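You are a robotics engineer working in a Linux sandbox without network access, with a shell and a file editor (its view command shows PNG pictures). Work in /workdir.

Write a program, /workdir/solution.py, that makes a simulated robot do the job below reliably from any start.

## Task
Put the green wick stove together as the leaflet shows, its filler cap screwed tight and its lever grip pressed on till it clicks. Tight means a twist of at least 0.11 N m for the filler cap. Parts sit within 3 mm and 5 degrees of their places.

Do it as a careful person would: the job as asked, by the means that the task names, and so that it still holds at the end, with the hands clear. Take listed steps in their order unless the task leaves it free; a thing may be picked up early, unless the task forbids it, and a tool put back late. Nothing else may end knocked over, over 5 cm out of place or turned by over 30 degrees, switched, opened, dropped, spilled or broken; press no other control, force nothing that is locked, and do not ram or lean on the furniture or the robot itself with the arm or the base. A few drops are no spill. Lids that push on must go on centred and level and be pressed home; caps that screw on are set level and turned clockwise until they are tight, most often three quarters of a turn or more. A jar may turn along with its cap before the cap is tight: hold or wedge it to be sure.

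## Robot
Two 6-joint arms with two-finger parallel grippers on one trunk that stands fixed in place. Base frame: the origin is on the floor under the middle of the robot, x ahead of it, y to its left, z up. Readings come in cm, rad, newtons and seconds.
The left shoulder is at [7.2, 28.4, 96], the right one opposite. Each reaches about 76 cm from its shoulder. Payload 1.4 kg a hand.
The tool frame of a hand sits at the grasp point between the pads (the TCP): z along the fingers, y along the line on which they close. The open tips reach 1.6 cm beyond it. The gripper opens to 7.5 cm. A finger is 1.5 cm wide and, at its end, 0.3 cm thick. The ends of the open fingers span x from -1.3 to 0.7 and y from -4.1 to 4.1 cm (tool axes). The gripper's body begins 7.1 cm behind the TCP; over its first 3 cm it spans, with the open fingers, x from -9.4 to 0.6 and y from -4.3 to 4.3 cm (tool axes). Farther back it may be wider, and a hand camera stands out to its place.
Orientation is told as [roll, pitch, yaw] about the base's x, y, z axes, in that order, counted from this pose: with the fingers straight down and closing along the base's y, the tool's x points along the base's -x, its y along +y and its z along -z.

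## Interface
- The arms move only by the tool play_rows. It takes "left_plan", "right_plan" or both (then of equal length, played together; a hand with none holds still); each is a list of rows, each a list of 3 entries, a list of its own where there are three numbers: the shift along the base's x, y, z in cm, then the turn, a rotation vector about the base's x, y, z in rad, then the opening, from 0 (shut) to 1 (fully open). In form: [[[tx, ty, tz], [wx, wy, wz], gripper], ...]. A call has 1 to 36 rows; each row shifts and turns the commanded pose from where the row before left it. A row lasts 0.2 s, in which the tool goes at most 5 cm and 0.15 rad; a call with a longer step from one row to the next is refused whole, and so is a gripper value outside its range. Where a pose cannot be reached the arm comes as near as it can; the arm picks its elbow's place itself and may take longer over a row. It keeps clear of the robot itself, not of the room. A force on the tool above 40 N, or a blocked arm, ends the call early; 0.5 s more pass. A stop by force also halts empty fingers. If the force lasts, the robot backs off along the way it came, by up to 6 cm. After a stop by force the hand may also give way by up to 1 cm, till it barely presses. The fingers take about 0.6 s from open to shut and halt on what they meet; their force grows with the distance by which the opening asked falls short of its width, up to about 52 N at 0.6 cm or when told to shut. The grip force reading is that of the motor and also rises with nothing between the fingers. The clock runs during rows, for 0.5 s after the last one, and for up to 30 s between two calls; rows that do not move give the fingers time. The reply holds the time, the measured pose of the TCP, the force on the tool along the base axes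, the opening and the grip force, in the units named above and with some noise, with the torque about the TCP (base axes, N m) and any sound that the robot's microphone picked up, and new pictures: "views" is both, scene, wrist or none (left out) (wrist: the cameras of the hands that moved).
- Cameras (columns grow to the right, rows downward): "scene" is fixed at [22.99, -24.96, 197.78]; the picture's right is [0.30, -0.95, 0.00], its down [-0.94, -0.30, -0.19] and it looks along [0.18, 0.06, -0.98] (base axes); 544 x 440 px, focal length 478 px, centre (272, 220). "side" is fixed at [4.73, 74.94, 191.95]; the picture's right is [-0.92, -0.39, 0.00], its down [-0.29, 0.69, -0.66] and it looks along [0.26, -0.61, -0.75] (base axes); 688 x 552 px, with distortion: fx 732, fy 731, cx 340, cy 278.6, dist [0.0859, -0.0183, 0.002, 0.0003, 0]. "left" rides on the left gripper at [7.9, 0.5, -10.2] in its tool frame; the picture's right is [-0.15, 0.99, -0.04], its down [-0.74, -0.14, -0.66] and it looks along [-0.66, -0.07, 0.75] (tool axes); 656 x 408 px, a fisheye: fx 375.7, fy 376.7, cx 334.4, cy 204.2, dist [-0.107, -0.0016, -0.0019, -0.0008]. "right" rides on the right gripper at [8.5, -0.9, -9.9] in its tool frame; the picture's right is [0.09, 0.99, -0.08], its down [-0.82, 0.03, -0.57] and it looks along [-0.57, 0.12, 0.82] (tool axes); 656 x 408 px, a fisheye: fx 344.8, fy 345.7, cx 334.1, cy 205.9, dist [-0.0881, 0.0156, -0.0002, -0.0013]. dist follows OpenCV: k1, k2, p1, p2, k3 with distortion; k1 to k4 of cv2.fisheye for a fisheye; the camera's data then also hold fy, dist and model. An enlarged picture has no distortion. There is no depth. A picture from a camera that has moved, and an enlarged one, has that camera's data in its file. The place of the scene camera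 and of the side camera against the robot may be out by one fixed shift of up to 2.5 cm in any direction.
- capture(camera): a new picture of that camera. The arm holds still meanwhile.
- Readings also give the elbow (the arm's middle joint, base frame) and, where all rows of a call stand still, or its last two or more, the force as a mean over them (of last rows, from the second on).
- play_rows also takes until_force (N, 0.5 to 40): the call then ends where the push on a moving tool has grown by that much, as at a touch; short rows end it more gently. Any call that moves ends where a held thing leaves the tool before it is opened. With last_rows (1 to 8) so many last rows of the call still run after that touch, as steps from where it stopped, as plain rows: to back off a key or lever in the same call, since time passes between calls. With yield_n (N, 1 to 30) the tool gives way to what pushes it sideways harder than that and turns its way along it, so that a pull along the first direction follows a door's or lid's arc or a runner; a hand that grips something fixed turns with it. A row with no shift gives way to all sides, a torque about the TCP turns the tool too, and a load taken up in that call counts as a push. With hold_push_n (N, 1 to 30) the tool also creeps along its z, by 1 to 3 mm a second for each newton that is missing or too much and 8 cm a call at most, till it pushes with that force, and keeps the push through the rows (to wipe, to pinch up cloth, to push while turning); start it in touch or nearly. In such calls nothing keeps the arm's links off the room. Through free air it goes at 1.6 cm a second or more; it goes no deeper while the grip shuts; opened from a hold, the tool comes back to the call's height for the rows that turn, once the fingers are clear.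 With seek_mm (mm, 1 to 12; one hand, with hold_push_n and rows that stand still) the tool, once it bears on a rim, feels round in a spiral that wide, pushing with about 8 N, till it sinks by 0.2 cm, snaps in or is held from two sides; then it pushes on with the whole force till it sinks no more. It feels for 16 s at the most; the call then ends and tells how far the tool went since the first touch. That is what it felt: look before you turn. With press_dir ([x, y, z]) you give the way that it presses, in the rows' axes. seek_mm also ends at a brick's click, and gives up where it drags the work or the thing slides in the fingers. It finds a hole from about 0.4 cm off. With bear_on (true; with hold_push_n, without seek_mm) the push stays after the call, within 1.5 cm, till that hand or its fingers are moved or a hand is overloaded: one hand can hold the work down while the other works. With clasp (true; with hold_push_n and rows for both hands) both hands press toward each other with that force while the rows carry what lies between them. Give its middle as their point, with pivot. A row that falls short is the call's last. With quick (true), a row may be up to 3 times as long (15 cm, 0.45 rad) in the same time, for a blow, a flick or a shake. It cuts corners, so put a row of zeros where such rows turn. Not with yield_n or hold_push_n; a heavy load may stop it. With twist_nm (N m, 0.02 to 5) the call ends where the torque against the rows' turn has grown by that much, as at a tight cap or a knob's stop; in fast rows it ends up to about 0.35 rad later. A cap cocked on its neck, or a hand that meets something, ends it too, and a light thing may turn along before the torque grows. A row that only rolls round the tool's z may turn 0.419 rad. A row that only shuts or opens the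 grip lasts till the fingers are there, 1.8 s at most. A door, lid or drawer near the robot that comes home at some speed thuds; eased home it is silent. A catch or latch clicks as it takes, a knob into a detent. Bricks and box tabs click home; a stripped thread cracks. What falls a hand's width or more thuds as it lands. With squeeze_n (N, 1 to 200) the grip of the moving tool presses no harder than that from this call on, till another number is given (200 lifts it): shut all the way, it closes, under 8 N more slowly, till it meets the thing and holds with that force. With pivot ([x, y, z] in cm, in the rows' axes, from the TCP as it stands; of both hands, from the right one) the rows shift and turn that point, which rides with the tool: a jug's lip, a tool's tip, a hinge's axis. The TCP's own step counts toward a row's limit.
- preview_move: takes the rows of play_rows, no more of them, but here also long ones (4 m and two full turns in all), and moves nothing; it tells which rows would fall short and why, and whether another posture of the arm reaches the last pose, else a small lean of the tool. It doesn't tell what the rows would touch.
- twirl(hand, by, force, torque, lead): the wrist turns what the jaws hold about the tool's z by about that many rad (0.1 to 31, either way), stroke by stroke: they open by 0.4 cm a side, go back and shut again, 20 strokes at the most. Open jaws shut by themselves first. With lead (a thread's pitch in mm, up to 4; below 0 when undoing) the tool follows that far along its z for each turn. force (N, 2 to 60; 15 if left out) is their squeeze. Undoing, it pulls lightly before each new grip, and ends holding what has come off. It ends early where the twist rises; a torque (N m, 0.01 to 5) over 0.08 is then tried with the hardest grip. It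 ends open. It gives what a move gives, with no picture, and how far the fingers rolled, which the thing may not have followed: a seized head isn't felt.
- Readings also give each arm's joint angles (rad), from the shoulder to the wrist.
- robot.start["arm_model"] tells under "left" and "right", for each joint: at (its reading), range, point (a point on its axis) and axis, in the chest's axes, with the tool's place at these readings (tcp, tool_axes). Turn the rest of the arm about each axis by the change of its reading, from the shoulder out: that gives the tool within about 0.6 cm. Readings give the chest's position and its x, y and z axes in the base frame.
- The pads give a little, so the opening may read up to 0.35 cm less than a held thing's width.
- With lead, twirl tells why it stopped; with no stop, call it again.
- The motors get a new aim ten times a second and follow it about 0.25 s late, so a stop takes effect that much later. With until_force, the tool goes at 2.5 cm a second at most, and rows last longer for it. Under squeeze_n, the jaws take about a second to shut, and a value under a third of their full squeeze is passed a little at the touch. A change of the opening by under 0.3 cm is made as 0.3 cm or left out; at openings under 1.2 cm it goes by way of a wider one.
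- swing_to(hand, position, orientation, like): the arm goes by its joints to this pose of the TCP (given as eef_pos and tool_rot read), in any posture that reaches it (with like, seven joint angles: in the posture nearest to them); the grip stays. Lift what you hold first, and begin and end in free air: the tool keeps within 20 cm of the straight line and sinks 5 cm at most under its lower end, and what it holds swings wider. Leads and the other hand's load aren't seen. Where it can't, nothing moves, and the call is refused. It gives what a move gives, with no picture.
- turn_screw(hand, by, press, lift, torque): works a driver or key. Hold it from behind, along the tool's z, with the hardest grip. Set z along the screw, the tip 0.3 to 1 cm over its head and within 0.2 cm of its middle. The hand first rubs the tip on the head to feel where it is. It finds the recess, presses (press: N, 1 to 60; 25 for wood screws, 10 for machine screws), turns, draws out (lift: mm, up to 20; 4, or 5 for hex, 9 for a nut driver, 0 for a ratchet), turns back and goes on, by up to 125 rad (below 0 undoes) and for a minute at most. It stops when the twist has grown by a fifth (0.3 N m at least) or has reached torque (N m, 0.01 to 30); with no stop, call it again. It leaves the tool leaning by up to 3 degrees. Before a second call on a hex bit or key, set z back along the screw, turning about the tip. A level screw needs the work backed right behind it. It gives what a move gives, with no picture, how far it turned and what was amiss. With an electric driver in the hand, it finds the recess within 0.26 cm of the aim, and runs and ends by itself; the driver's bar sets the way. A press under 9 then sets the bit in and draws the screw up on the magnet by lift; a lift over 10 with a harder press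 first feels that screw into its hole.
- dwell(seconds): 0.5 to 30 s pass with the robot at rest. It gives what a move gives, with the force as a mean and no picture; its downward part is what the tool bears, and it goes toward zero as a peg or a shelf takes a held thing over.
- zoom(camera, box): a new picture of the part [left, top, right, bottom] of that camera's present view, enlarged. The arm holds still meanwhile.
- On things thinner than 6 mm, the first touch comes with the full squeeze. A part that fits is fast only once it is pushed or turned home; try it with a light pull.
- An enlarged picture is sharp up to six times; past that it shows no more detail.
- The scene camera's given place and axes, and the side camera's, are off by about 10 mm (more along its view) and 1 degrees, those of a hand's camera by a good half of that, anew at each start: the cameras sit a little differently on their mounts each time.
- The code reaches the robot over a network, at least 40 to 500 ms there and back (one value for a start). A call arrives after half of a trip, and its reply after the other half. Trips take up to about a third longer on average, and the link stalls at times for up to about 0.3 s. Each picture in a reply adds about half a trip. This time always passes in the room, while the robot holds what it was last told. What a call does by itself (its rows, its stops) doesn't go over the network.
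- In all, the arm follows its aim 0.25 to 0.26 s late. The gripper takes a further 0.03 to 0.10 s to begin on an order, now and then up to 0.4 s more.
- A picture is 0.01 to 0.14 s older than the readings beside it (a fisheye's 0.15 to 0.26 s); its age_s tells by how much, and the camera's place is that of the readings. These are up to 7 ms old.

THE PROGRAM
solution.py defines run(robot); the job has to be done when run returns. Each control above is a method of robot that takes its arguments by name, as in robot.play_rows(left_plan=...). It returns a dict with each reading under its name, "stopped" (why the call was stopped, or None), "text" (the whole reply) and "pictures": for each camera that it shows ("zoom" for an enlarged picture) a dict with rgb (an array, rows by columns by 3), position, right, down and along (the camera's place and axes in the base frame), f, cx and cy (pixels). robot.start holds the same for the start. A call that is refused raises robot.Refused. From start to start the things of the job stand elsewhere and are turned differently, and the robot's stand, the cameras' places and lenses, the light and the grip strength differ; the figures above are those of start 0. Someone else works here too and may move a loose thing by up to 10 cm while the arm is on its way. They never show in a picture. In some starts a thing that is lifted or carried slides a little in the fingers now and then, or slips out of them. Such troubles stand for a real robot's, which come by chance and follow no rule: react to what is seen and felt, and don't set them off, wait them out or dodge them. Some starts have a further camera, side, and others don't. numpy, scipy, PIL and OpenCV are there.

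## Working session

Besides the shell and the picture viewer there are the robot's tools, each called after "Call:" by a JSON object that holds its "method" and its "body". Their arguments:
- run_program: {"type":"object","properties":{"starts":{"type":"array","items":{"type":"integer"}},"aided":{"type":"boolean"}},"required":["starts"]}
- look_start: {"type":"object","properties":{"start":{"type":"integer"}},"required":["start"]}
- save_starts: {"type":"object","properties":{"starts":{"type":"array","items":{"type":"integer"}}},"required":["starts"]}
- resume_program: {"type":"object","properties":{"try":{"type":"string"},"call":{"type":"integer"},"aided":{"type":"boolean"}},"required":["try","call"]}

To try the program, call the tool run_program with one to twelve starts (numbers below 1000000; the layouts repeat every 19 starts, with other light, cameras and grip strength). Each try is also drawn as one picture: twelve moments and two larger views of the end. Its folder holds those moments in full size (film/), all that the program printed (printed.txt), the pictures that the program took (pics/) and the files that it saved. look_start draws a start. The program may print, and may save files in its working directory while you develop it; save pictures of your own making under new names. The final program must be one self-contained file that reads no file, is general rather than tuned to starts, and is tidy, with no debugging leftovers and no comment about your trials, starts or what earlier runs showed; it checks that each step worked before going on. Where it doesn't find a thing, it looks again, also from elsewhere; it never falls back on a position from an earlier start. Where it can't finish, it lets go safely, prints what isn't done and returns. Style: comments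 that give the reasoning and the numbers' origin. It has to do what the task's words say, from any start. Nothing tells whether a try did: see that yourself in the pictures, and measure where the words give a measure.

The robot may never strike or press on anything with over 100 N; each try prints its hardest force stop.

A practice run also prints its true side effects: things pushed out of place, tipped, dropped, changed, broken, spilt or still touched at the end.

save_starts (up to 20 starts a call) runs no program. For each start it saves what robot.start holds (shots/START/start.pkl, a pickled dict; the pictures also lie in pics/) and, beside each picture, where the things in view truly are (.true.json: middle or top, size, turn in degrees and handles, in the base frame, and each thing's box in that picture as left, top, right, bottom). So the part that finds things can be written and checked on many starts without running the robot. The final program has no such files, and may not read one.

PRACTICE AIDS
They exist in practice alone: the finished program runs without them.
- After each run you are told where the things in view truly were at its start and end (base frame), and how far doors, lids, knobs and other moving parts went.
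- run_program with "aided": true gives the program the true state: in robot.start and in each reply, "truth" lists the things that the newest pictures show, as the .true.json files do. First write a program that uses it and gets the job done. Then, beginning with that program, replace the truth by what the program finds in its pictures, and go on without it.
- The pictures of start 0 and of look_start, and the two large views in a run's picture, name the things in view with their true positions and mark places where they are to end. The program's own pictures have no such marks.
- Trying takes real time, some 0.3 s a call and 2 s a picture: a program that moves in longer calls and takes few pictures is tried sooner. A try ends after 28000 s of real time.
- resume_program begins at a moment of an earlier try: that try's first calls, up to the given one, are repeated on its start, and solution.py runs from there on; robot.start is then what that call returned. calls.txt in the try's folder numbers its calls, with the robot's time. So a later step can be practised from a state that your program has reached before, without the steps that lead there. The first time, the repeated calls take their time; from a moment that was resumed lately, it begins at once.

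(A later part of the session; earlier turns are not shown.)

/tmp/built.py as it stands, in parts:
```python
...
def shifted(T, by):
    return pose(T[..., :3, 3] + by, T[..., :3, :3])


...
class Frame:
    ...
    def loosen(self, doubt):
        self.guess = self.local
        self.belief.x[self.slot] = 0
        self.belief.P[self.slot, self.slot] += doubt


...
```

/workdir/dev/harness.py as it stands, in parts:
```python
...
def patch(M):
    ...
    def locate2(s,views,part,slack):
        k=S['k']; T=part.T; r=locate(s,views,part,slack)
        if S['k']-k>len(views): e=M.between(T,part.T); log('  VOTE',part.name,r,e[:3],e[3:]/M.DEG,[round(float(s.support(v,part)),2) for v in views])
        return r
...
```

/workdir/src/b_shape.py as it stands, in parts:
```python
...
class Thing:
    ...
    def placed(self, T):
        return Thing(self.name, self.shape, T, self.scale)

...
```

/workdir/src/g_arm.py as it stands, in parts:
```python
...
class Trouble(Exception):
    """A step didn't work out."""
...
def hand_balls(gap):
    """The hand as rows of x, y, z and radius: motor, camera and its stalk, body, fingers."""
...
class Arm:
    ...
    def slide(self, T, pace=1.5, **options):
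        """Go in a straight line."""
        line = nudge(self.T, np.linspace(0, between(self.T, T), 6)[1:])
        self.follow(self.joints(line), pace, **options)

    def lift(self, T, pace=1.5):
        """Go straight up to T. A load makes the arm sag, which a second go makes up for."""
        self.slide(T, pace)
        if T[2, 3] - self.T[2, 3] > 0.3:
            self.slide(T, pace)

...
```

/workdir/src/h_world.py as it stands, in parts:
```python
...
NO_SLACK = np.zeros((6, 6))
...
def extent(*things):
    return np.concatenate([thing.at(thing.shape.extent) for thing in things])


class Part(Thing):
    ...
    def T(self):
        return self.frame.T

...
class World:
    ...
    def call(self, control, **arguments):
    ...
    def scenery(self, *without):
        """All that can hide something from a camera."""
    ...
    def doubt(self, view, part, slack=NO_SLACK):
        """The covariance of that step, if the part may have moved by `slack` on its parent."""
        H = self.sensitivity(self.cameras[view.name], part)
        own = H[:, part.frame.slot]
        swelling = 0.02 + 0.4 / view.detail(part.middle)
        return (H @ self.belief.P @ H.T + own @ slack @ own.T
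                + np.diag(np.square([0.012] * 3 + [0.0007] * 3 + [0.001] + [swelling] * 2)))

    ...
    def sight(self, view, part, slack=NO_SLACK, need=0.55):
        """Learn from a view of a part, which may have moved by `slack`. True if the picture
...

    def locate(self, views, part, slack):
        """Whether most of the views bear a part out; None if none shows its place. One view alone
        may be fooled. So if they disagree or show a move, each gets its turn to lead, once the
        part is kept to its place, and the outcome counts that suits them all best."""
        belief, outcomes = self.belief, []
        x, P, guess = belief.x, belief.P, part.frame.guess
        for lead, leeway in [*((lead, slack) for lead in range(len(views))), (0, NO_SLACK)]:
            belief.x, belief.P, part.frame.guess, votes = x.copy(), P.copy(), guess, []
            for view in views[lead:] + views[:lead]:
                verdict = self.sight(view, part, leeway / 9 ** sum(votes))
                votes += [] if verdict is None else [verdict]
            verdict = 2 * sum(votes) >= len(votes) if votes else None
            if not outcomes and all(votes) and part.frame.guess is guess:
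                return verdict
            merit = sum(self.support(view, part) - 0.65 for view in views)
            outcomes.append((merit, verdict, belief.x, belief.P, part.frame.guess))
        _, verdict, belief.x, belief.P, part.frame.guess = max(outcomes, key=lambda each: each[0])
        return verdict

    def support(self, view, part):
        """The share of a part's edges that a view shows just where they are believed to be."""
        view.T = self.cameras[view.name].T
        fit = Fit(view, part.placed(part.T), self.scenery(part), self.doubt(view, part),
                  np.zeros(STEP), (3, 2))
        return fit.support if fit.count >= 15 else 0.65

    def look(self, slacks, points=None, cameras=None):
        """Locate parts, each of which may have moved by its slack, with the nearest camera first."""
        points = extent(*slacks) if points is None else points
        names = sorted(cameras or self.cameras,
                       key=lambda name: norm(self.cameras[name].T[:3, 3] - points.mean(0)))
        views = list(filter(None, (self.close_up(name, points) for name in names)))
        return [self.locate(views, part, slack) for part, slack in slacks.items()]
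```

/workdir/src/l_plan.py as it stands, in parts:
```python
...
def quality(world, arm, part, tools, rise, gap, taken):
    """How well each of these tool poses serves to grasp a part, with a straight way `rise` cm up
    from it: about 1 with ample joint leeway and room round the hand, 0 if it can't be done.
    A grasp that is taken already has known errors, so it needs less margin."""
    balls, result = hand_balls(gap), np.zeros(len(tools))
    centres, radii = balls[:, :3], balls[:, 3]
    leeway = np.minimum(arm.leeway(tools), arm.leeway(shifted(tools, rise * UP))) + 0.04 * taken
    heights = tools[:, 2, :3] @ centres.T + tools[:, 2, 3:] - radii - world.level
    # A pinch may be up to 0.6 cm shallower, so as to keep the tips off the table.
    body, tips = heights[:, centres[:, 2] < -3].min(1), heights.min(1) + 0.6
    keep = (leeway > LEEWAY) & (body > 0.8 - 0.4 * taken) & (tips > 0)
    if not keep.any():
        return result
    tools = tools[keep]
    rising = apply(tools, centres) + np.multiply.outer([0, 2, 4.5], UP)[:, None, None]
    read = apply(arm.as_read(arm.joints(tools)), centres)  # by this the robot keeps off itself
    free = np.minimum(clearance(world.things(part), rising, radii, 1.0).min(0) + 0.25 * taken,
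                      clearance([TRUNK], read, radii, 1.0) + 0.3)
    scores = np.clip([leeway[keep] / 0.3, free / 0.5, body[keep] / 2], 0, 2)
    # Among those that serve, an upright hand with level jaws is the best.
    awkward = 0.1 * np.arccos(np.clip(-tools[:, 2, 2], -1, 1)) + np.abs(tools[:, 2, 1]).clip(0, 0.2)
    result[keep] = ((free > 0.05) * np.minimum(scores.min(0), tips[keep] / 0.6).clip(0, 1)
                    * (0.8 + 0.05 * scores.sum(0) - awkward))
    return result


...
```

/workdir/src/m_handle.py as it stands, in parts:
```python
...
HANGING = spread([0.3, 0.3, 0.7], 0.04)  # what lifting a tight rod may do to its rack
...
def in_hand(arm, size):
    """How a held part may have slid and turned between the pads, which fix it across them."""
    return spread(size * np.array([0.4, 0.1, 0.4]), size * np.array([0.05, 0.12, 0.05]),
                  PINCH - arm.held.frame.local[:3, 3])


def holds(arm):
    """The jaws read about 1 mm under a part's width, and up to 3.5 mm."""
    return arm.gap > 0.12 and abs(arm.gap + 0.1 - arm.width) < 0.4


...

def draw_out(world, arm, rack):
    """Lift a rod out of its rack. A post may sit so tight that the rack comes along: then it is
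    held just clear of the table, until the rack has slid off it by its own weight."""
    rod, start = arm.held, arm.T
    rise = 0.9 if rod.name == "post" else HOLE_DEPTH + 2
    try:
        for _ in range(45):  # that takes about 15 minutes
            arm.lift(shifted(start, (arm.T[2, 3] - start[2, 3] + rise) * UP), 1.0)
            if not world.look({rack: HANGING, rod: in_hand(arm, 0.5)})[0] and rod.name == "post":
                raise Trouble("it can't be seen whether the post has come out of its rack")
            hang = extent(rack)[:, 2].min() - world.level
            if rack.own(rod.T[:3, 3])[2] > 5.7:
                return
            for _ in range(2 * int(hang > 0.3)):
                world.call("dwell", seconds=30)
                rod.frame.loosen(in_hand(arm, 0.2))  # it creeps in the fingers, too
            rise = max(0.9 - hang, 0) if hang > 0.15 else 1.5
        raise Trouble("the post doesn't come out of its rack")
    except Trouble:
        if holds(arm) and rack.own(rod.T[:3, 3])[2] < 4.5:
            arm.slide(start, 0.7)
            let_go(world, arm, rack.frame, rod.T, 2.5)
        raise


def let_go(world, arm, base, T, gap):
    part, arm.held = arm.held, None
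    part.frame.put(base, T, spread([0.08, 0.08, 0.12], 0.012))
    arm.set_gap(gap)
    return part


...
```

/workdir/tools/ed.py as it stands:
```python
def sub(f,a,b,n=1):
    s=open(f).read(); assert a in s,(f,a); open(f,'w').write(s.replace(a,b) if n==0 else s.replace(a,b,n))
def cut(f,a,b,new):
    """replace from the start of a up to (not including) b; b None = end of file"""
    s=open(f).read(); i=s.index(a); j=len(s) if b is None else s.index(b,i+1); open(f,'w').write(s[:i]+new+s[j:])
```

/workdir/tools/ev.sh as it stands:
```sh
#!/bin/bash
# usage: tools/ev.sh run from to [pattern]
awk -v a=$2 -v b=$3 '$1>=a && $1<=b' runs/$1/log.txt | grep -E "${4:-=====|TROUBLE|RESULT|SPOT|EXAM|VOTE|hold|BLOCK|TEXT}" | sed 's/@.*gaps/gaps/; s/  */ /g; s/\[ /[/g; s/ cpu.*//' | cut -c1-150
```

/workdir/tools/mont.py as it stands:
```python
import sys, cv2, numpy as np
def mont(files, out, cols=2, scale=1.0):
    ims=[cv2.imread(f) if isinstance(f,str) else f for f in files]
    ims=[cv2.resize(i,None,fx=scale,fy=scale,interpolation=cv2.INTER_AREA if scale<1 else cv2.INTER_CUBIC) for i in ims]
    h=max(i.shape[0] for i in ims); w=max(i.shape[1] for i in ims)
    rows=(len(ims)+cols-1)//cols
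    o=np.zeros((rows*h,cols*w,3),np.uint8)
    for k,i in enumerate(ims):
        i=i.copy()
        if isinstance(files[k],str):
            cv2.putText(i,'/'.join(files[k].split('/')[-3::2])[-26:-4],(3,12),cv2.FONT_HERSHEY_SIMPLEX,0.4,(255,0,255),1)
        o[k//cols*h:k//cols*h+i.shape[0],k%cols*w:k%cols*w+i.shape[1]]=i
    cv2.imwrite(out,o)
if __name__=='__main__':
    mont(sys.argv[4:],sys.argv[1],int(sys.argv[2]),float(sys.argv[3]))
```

```bash
cd /workdir && tools/ev.sh 033_start68 700 762 | tail -8; tools/ev.sh 033_start65 628 642 . ; tools/ev.sh 033_start65 670 960 | awk 'NR%4==0' | cut -c1-70;  tools/ev.sh 033_start74 505 516 .
```

```text
720 VOTE wick False [0.26 0.65 0.01] [3.4 -1.1 -0.08] [0.13, 0.05, 0.96]
726 VOTE long rack True [-0.58 -0.27 2.91] [2.01 -0.54 -1.09] [0.97, 1.0, 0.84]
732 VOTE long rack True [0.33 -0.05 -0.12] [0.31 -0.66 -0.67] [0.94, 1.0, 0.84]
738 VOTE long rack True [-0.29 0.19 -0.31] [0.76 0.45 -1. ] [0.94, 1.0, 0.8]
744 VOTE long rack True [-0.13 0.18 -0.3 ] [0.69 0.45 -0.12] [0.98, 0.99, 0.82]
750 VOTE long rack True [-0.35 0.37 -0.4 ] [1.14 0.88 -0.21] [0.99, 0.95, 0.79]
756 VOTE long rack True [0.36 0.02 -0.24] [0.46 -0.22 1.39] [0.98, 0.89, 0.91]
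762 VOTE long rack True [-0.13 0.45 -0.72] [1.84 0.58 2.48] [1.0, 0.83, 0.89]
629 see#620 right long rack True sup 0.97 n225 sh0.54 step [-0.04 -0.02 -0.01] [-0. -0.01 0.1 ] sw -0.017 
629 see#621 left long rack True sup 0.75 n170 sh0.45 step [-0.02 0. -0. ] [-0.01 -0. 0.16] sw -0.006 
629 see#622 side long rack True sup 0.99 n215 sh0.62 step [-0.04 -0.01 0. ] [0. 0. 0.08] sw -0.012 
629 see#623 scene long rack True sup 0.84 n215 sh0.73 step [-0.03 -0.01 -0. ] [0.01 0. 0.05] sw -0.003 
629 see#624 right wick True sup 0.92 n85 sh0.57 step [0. 0.01 0. ] [0.08 0.08 -0. ] sw -0.005 
629 see#625 left wick True sup 0.81 n81 sh0.51 step [-0.02 0. 0.02] [-0.06 -0.12 0. ] sw -0.008 
629 see#626 side wick True sup 0.65 n43 sh0.31 step [-0. 0.01 0. ] [-0.03 -0.01 0. ] sw -0.005 
629 see#627 scene wick True sup 0.86 n76 sh0.59 step [-0.01 -0. -0.01] [0.03 -0.03 0. ] sw 0.004 
630 settle right 0.143 calls 1 F [0.4 1.2 0.3] strain [-0.11 -0. -0.18]
635 settle right 0.119 calls 4 F [2.1 2.6 0.6] strain [0.04 0.02 0.64]
636 hold wick 0.75
642 see#628 right long rack False sup 0.24 n216 sh0.53 step [0.47 0.58 1.59] [-0.65 2.01 6.48] sw -0.004 
642 see#629 left long rack False sup 0.29 n195 sh0.57 step [0.76 -0.22 1.32] [5. 0.78 2.31] sw 0.002 
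642 see#630 side long rack True sup 0.83 n222 sh0.63 step [0.04 0.24 4.43] [3.13 0.23 6.27] sw 0.055 LOOSE
642 see#631 scene long rack True sup 0.88 n191 sh0.68 step [0.49 0.34 1.06] [0.36 0.06 -0.1 ] sw -0.020 
642 see#632 left long rack False sup 0.29 n195 sh0.57 step [0.76 -0.22 1.32] [5. 0.78 2.31] sw 0.002 
642 see#633 side long rack True sup 0.83 n222 sh0.63 step [0.04 0.24 4.43] [3.13 0.23 6.27] sw 0.055 LOOSE
642 see#634 scene long rack True sup 0.88 n191 sh0.68 step [0.49 0.34 1.06] [0.36 0.06 -0.1 ] sw -0.020 
642 see#635 right long rack True sup 1.00 n268 sh0.63 step [0.06 0.06 0.09] [0.23 -0.42 0.09] sw -0.014 
642 see#636 side long rack True sup 0.83 n222 sh0.63 step [0.04 0.24 4.43] [3.13 0.23 6.27] sw 0.055 LOOSE
642 see#637 scene long rack True sup 0.88 n191 sh0.68 step [0.49 0.34 1.06] [0.36 0.06 -0.1 ] sw -0.020 
642 see#638 right long rack True sup 1.00 n268 sh0.63 step [0.06 0.06 0.09] [0.23 -0.42 0.09] sw -0.014 
642 see#639 left long rack True sup 0.99 n208 sh0.59 step [0.03 -0.01 0.02] [-0.06 -0.05 0.08] sw -0.014 
642 see#640 scene long rack False sup 0.37 n199 sh0.70 step [0.62 0.39 1.32] [-2.14 6.39 5.16] sw 0.006 
642 see#641 right long rack False sup 0.24 n216 sh0.53 step [0.47 0.58 1.59] [-0.65 2.01 6.48] sw -0.004 
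642 see#642 left long rack False sup 0.29 n195 sh0.57 step [0.76 -0.22 1.32] [5. 0.78 2.31] sw 0.002 
642 see#643 side long rack True sup 0.83 n222 sh0.63 step [0.04 0.24 4.43] [3.13 0.23 6.27] sw 0.055 LOOSE
642 see#644 right long rack False sup 0.01 n215 sh0.54 step [0. 0. 0.] [0. -0.01 -0. ] sw 0.000 
642 see#645 left long rack False sup 0.08 n169 sh0.50 step [0.01 0. -0. ] [-0. -0.01 0.01] sw -0.001 
642 see#646 side long rack False sup 0.07 n217 sh0.63 step [-0. -0. -0.] [0. 0. 0.] sw 0.001 
642 see#647 scene long rack False sup 0.08 n207 sh0.73 step [0. 0. 0.] [0. 0. -0.] sw -0.006 
642 VOTE long rack True [0.55 0.59 5.5 ] [3.57 -0.1 6.2 ] [1.0, 0.98, 0.89, 0.89]
642 see#648 right wick True sup 1.00 n30 sh0.19 step [0.01 0.17 0. ] [0.18 -0.04 -0.07] sw -0.001 
642 see#649 left wick True sup 0.79 n38 sh0.26 step [0.07 -0.01 -0. ] [-0.05 -0.49 -0.01] sw -0.002 
642 see side wick None
642 see#651 scene wick True sup 1.00 n18 sh0.15 step [0.01 -0. -0. ] [-0.01 -0.05 -0. ] sw -0.001 
691 VOTE long rack False [0. 0. 0.] [0. 0. 0.] [0.09, 0.11, 0.05, 0.15
705 VOTE long rack False [0. 0. 0.] [0. 0. 0.] [0.09, 0.1, 0.04, 0.14]
719 VOTE long rack False [0. 0. 0.] [0. 0. 0.] [0.08, 0.08, 0.05, 0.16
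733 VOTE long rack False [0. 0. 0.] [0. 0. 0.] [0.11, 0.07, 0.05, 0.12
747 VOTE long rack False [0. 0. 0.] [0. 0. 0.] [0.06, 0.1, 0.04, 0.11]
761 VOTE long rack False [0. 0. 0.] [0. 0. 0.] [0.09, 0.09, 0.04, 0.12
775 VOTE long rack False [0. 0. 0.] [0. 0. 0.] [0.09, 0.09, 0.04, 0.13
789 VOTE long rack False [0. 0. 0.] [0. 0. 0.] [0.09, 0.09, 0.04, 0.13
803 VOTE wick True [0.05 0.04 -0.04] [0.27 -0.17 1.01] [0.62, 0.65, 0.
817 VOTE wick True [-0.06 -0.06 0.03] [-0.17 0.2 -0.1 ] [0.59, 0.65, 0
838 VOTE long rack False [0. 0. 0.] [0. 0. 0.] [0.08, 0.08, 0.05, 0.14
859 VOTE long rack False [0. 0. 0.] [0. 0. 0.] [0.1, 0.06, 0.04, 0.12]
873 VOTE long rack False [0. 0. 0.] [0. 0. 0.] [0.1, 0.09, 0.05, 0.12]
887 VOTE long rack False [0. 0. 0.] [0. 0. 0.] [0.06, 0.08, 0.05, 0.12
901 VOTE wick True [-0. -0.01 0. ] [-0.04 -0.07 0. ] [0.76, 0.65, 0.71
915 VOTE wick False [0.02 -0.01 -0. ] [-0.03 0.06 0. ] [0.4, 0.65, 0.6
929 VOTE wick False [-0.07 0.01 0.02] [0.05 0.34 0. ] [0.44, 0.65, 0.7
943 VOTE wick False [-0.02 -0. -0.02] [-0.31 -0.01 -0.72] [0.74, 0.65,
505 see right long rack None
505 see#240 left long rack True sup 0.99 n78 sh0.54 step [-0.03 0. 0. ] [-0. 0.01 0.55] sw -0.044 
505 see#241 scene long rack True sup 0.96 n152 sh0.47 step [-0.07 -0.06 0. ] [-0. 0. 0.6] sw 0.004 LOOSE
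505 see#242 left long rack True sup 0.99 n78 sh0.54 step [-0.03 0. 0. ] [-0. 0.01 0.55] sw -0.044 
505 see#243 scene long rack True sup 0.96 n152 sh0.47 step [-0.07 -0.06 0. ] [-0. 0. 0.6] sw 0.004 LOOSE
505 see right long rack None
505 see#245 scene long rack True sup 0.95 n152 sh0.47 step [-0.07 -0.06 0. ] [-0. 0. 0.63] sw 0.004 LOOSE
505 see right long rack None
505 see#247 left long rack True sup 1.00 n77 sh0.53 step [0.04 0.05 -0. ] [-0.01 0.01 -0.08] sw -0.043 
505 see right long rack None
505 see#249 left long rack True sup 0.97 n78 sh0.54 step [-0.01 0.01 0.01] [0.03 0. 0.04] sw -0.042 
505 see#250 scene long rack True sup 0.88 n154 sh0.48 step [-0.03 -0.01 -0. ] [-0. -0.01 0.02] sw 0.022 
505 VOTE long rack True [-0.07 -0.05 -0. ] [-0.02 0.02 0.61] [1.0, 0.99, 0.96]
505 see right wick None
505 see#252 left wick True sup 0.67 n18 sh0.19 step [0.02 -0.03 0.02] [0.02 -0.41 0. ] sw -0.014 
505 see#253 scene wick True sup 0.88 n33 sh0.26 step [0. 0.02 0. ] [0.05 0.02 -0. ] sw -0.005 
506 settle right 0.057 calls 1 F [-0.5 0.4 0.8] strain [0. -0.05 -0.04]
510 settle right 0.095 calls 3 F [0.1 0.1 -0.2] strain [0.14 0.08 0.36]
511 hold wick 0.71
516 see right long rack None
516 see#255 left long rack False sup 0.48 n65 sh0.53 step [-0.06 0.01 0.05] [-1.1 -0.12 0.27] sw -0.019 
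516 see#256 scene long rack True sup 0.75 n142 sh0.44 step [0.79 -0.35 0.77] [-1.72 2.32 -6.85] sw -0.017 LOOSE
516 see#257 left long rack False sup 0.48 n65 sh0.53 step [-0.06 0.01 0.05] [-1.1 -0.12 0.27] sw -0.019 
516 see#258 scene long rack True sup 0.75 n142 sh0.44 step [0.79 -0.35 0.77] [-1.72 2.32 -6.85] sw -0.017 LOOSE
516 see right long rack None
516 see#260 scene long rack True sup 0.75 n142 sh0.44 step [0.79 -0.35 0.77] [-1.72 2.32 -6.85] sw -0.017 LOOSE
516 see right long rack None
516 see#262 left long rack False sup 0.27 n77 sh0.59 step [0. -0.02 0.05] [-0.15 -0.04 -0.01] sw -0.006 
516 see right long rack None
516 see#264 left long rack False sup 0.40 n67 sh0.55 step [-0.01 -0. 0.01] [0. 0.01 0.01] sw -0.039 
516 see#265 scene long rack False sup 0.20 n148 sh0.46 step [0.01 -0. -0. ] [0. -0. 0.01] sw -0.011 
516 VOTE long rack True [0.79 -0.35 0.77] [-1.72 2.32 -6.84] [0.04, 0.29, 0.75]
516 see#266 right wick False sup 0.48 n81 sh0.54 step [-0.95 1.56 0.52] [8.83 2.61 -2.5 ] sw -0.000 
516 see#267 left wick True sup 0.68 n28 sh0.31 step [-0.08 0.02 0.09] [0.03 0.34 -0.01] sw 0.003 
516 see scene wick None
516 see#269 left wick True sup 0.68 n28 sh0.31 step [-0.08 0.02 0.09] [0.03 0.34 -0.01] sw 0.003 
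516 see scene wick None
516 see#271 right wick False sup 0.12 n43 sh0.28 step [0.04 0.03 0.01] [0.22 -0.24 0. ] sw -0.001 
516 see scene wick None
516 see#273 right wick False sup 0.48 n81 sh0.54 step [-0.95 1.56 0.52] [8.83 2.61 -2.5 ] sw -0.000 
516 see#274 left wick True sup 0.68 n28 sh0.31 step [-0.08 0.02 0.09] [0.03 0.34 -0.01] sw 0.003 
516 see#275 right wick False sup 0.35 n84 sh0.55 step [-0.83 0.1 0.03] [0.64 1.7 -0.47] sw -0.009 
516 see#276 left wick True sup 0.71 n28 sh0.31 step [-0.12 -0.04 0.06] [-0.27 0.51 -0.02] sw 0.001 
516 see scene wick None
516 VOTE wick True [-0.12 -0.04 0.05] [-0.27 0.51 -0.02] [0.09, 0.71, 0.65]
```

```bash
cd /workdir/runs && python /workdir/tools/mont.py /tmp/m.jpg 3 0.65 033_start65/s0648.jpg 033_start65/s0649.jpg 033_start74/s0267.jpg
```

```text
(no output)
```

View /tmp/m.jpg

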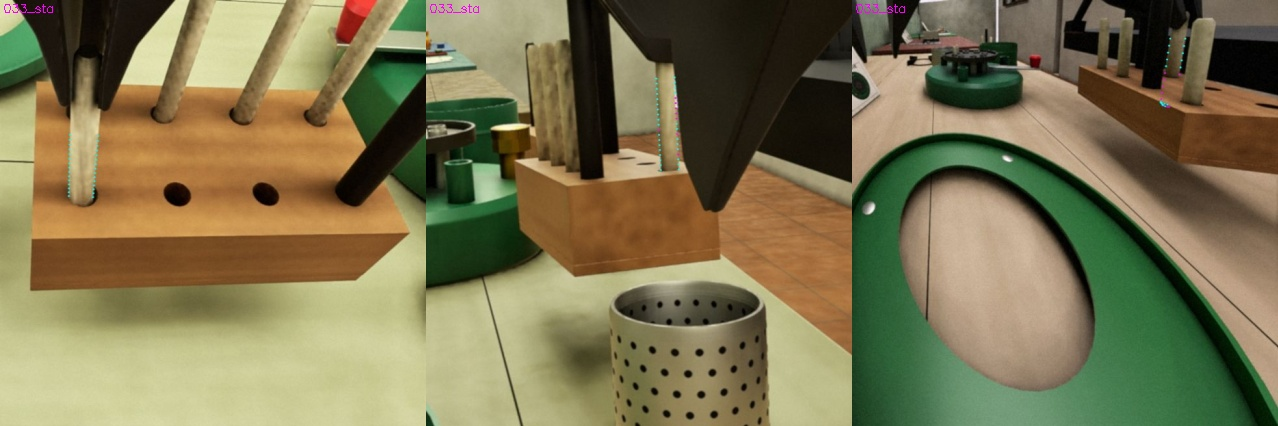

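```bash
cd /workdir && python - <<'EOF'
import sys; sys.path.insert(0,'tools')
from ed import *
f='src/l_plan.py'
sub(f,'''    balls, result = hand_balls(gap), np.zeros(len(tools))
''','''    balls, result = hand_balls(gap), np.zeros(len(tools))
    if gap < 3.1:  # farther back, jaws that shut on something thin might catch a rod as well
        balls = np.r_[balls, hand_balls(0)]
''')
f='src/h_world.py'
cut(f,'    def locate(self','    def look(self','''    def locate(self, views, part, slack):
        """Whether the views bear a part out; None if none shows its place. One view alone may be
        fooled. So if they disagree or show a move, each gets its turn to lead, once the part is
        kept to its place, and the outcome counts that suits them all best."""
        belief, outcomes = self.belief, []
        x, P, guess = belief.x, belief.P, part.frame.guess
        for lead, leeway in [*((lead, slack) for lead in range(len(views))), (0, NO_SLACK)]:
            belief.x, belief.P, part.frame.guess, votes = x.copy(), P.copy(), guess, []
            for view in views[lead:] + views[:lead]:
                verdict = self.sight(view, part, leeway / 9 ** sum(votes))
                votes += [] if verdict is None else [verdict]
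            if not outcomes and all(votes) and part.frame.guess is guess:
                return bool(votes) or None
            margins = np.array([self.margin(view, part) for view in views])
            outcomes.append((margins, belief.x, belief.P, part.frame.guess))
        margins, belief.x, belief.P, part.frame.guess = max(outcomes, key=lambda it: it[0].sum())
        return bool(np.maximum(margins, -0.2).sum() >= 0)  # a clear view outweighs a blind one

    def margin(self, view, part):
        """The share of a part's edges that a view shows just where they are believed to be, less
        the share that may come about by chance."""
        view.T = self.cameras[view.name].T
        fit = Fit(view, part.placed(part.T), self.scenery(part), self.doubt(view, part),
                  np.zeros(STEP), (3, 2))
        return fit.support - 0.6 if fit.count >= 15 and fit.outline.share >= 0.12 else 0.0

''')
f='src/m_handle.py'
cut(f,'def draw_out(','def let_go(','''def draw_out(world, arm, rack):
    """Lift a rod out of its rack. A post may sit so tight that the rack comes along: then it is
    held just clear of the table, until the rack has slid off it by its own weight."""
    rod, start, rise = arm.held, arm.T, 0.9
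    try:
        for _ in range(45):  # that takes about 15 minutes
            arm.lift(shifted(start, (arm.T[2, 3] - start[2, 3] + rise) * UP), 1.0)
            if not world.look({rack: HANGING, rod: in_hand(arm, 0.5)})[0]:
                raise Trouble(f"it can't be seen whether the {rod.name} comes out of its rack")
            hang = extent(rack)[:, 2].min() - world.level
            if rack.own(rod.T[:3, 3])[2] > 5.7:
                return
            if rod.name == "wick" and rack.T[2, 3] > world.level + 0.4:
                break
            for _ in range(2 * int(hang > 0.3)):
                world.call("dwell", seconds=30)
                rod.frame.loosen(in_hand(arm, 0.2))  # it creeps in the fingers, too
            rise = 5.0 if rod.name == "wick" else max(0.9 - hang, 0) if hang > 0.15 else 1.5
        raise Trouble(f"the {rod.name} doesn't come out of its rack")
    except Trouble:
        if holds(arm) and rack.own(rod.T[:3, 3])[2] < 4.5:
            arm.slide(start, 0.7)
            let_go(world, arm, rack.frame, rod.T, 2.5)
        raise


''')
sub('dev/harness.py','s.support(v,part)','s.margin(v,part)+.6')
EOF
tools/ev.sh 033_start61 85 135 "=====|TROUBLE|TEXT|bear|hold|sink|RESULT"; echo; grep -B12 -m1 TROUBLE runs/033_start70/log.txt | cut -c1-130 | grep -v tank; echo;  grep -B4 TROUBLE runs/033_start60/log.txt | cut -c1-130; grep -E "== stand|hold stand" runs/033_*/log.txt | cut -d' ' -f4- | cut -c1-40 | grep -v "^[lr]"| tr '\n' ' '
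```

```text
97 hold grip 1.92
120 sink True h 0.75 [-2.5 -1.3 2.6]
121 bear -3 z 82.64 [1.3 1.2 0.5] Mz -0.02
122 bear -6 z 82.12 [2.4 1.8 5.3] Mz 0.02
123 bear -9 z 81.91 [-1. -0.9 9.7] Mz -0.01
124 bear -12 z 81.64 [-2.6 -0.1 13.2] Mz -0.04
125 bear -15 z 81.47 [-3.5 -0.9 15.7] Mz -0.01
126 bear -18 z 81.06 [-0.7 0.4 18.3] Mz 0.06
127 TEXT play_rows stopped in row 4 (right hand): the arm was blocked; the commanded pose is now the measured one heard: snap | stopped in row 4 (righ
134 TROUBLE stopped in row 4 (right hand): the arm was blocked; the commanded pose is now the measured one gaps [7.51, 3.29]

159  see side cap None
159  see#130 right cap None sup 0.63 n97 sh0.78 step [ 1.17  0.47 -0.75] [-10.38  17.51  -0.77] sw -0.014 
159  see#131 left cap False sup 0.52 n118 sh0.66 step [ 0.17  0.44 -0.09] [ 7.68 -0.92  3.54] sw 0.015 
159  see side cap None
159  see#133 right cap None sup 0.63 n97 sh0.78 step [ 1.17  0.47 -0.75] [-10.38  17.51  -0.77] sw -0.014 
159  see#134 left cap False sup 0.52 n118 sh0.66 step [ 0.17  0.44 -0.09] [ 7.68 -0.92  3.54] sw 0.015 
159  see scene cap None
159  see#136 right cap False sup 0.48 n95 sh0.69 step [-0.07  0.03 -0.07] [ 0.49  1.58 -0.01] sw -0.001 
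159  see#137 left cap False sup 0.35 n96 sh0.53 step [ 0.11 -0.1   0.03] [-0.25  0.15  0.08] sw 0.006 
159  see scene cap None
159  see side cap None
159   VOTE cap False [0. 0. 0.] [0. 0. 0.] [0.36, 0.34, 0.65, 0.65]
159 TROUBLE it can't be seen how the cap sits in the hand @ carry2:77 carry:23 run:246 approach:167 check2:90 check:152 gaps [3.37

1486  see#2001 scene stand True sup 0.96 n293 sh0.40 step [-0.01 -0.   -0.  ] [ 0.01  0.02 -0.01] sw -0.008 
1486  see side stand None
1487  settle right 0.162 calls 1 F [ 0.9 -0.7 -1.1] strain [ 0.12 -0.1   0.19]
1493  settle right 0.194 calls 5 F [-5.   3.6 -0.7] strain [0.02 0.09 0.18]
1495 TROUBLE the jaws missed the stand @ carry2:77 carry:22 pick:110 hold2:93 take_hold:41 gaps [7.29, 0.0]
hold stand 0.83 hold stand 0.81 hold stand 0.84 hold stand 0.94 hold stand 0.83 hold stand 0.84 hold stand 1.01 hold stand 1.05 
```

```bash
cd /workdir && wc -l src/*.py && ls runs | tail -20
```

```text
   108 src/a_geom.py
   237 src/b_shape.py
    79 src/c_belief.py
   191 src/d_view.py
    89 src/e_kin.py
   103 src/f_parts.py
   186 src/g_arm.py
   233 src/h_world.py
   154 src/i_hunt.py
   165 src/j_route.py
   231 src/k_survey.py
   238 src/l_plan.py
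   314 src/m_handle.py
   115 src/n_job.py
  2443 total
029_start57
029_start58
029_start59
029_start67
030_start50
031_start62
031_start63
032_start63
033_start60
033_start61
033_start64
033_start65
033_start66
033_start68
033_start69
033_start70
033_start71
033_start72
033_start73
033_start74
```

```bash
cd /workdir && cat src/n_job.py
```

```text
from m_handle import *

# ---------------------------------------------------------------------------
# The job
# ---------------------------------------------------------------------------

STEPS = ("grip", "cap", "wick", "narrow sleeve", "spreader", "wide sleeve", "shield", "post",
         "ring", "stand")  # as the leaflet numbers them
PATIENCE = 8  # mishaps with one part, after which it is given up


def carry(world, move):
    arm, part, source, target = move.arm, move.part, move.source, move.target
    kind = {"grip": Pressing, "cap": Screwing}[part.name] if target.is_fast else Delivery
    grasp = target.grasp(move.index)
    strokes = target.grasps[move.index[1:3]][target.free[move.index[:3]] * (kind is Screwing) > 0]
    busy = [arm.T, source.T @ source.grasp(move.index), *target.T @ strokes[::2],
            shifted(target.T @ grasp, target.depth * UP)]
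    load = [*apply(inv(grasp), part.shape.middle * part.scale), part.radius]
    watch(world, world.other(arm), target.T[:3, 3] + (target.depth + 2) * UP, busy, load)
    if not arm.held:
        pick(world, move)
    kind(world, arm, target).run()


def open_seats(world, name):
    """The farthest first, so that the hand needn't reach over what is already in."""
    taken = [part.seat for part in world.named(name) if part.seat is not None]
    free = [seat for seat in seats(name, world.scale)
            if all(norm(seat[:2, 3] - other[:2, 3]) > 1 for other in taken)]
    return sorted(free, key=lambda seat: -(world.tank.T @ seat)[0, 3])


def set_aside(world, arm):
    source = present_place(world, arm.held)
    moves = [Move(world, source, stop, stop.serves) for stop in stopovers(world, arm.held)]
    carry(world, best_move(moves, arm.held))


def advance(world, name):
    """Make one move toward having all parts of that name in place."""
    for arm in world.arms:
        if arm.held and arm.held.name != name:
            set_aside(world, arm)
    take_stock(world)
    astray = [rod for rack in world.missing for rod in world.on(rack.frame)]
    loose = sorted((part for part in world.named(name) if part.seat is None and part not in astray),
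                   key=lambda part: part.T[0, 3])
    if not loose:
        raise Trouble(f"the {name} is nowhere to be seen")
    begun = [part for part in loose if part.frame.parent in (*world.arms, world.tank.frame)]
    free = open_seats(world, name)
    if begun and begun[0].frame.parent is world.tank.frame:  # it didn't sit well: once more
        free.sort(key=lambda seat: norm(seat[:3, 3] - begun[0].frame.local[:3, 3]))
    move = next_move(world, begun[:1] or loose, free[0])
    carry(world, move)
    if move.target.is_seat:
        move.part.seat = move.target.local
        inspect(world, move.part)
        world.mishaps = 0
    else:
        world.mishaps += 0.5  # so that detours can't go on for ever


def inspect(world, part):
    """A part that lies loose in its seat is taken up again if it isn't well within the limits."""
    if part.name not in FASTENED and misfit(part, world.tank.T @ part.seat) > 0.75:
        part.seat = None
        raise Trouble(f"the {part.name} doesn't sit well")


def get_clear(world):
    """After a mishap: find out what the hands hold, and take them up and away."""
    for arm in world.arms:
        if arm.held and not holds(arm):
            part, arm.held = arm.held, None
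            with contextlib.suppress(Trouble):
                world.lose(part)
        with contextlib.suppress(Trouble):
            arm.relax()
            if not arm.held and arm.opening == 0:
                arm.set_gap(min(arm.gap + 1, FULL_GAP))
            back_off(world, arm)
    for arm in sorted(world.arms, key=lambda arm: -arm.outward * arm.T[1, 3]) * 2:
        if not arm.held:  # a part stays over the table
            park(world, arm)


def assemble(world):
    for name in STEPS:
        while open_seats(world, name):
            try:
                advance(world, name)
            except Trouble as trouble:
                print(f"{name}: {trouble}")
                world.mishaps += 1
                get_clear(world)
            if world.mishaps >= PATIENCE:
                raise Trouble(f"the {name} can't be put in")


def run(robot):
    world = World(robot)
    try:
        survey(world)
        assemble(world)
        print("The stove is put together.")
    except Trouble as trouble:
        undone = [name for name in STEPS if not world.tank or open_seats(world, name)]
        print(f"Stopped: {trouble}. Not done: {', '.join(undone)}.")
        for arm in world.arms:
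            if arm.held:
                with contextlib.suppress(Trouble):
                    set_aside(world, arm)
    get_clear(world)
```

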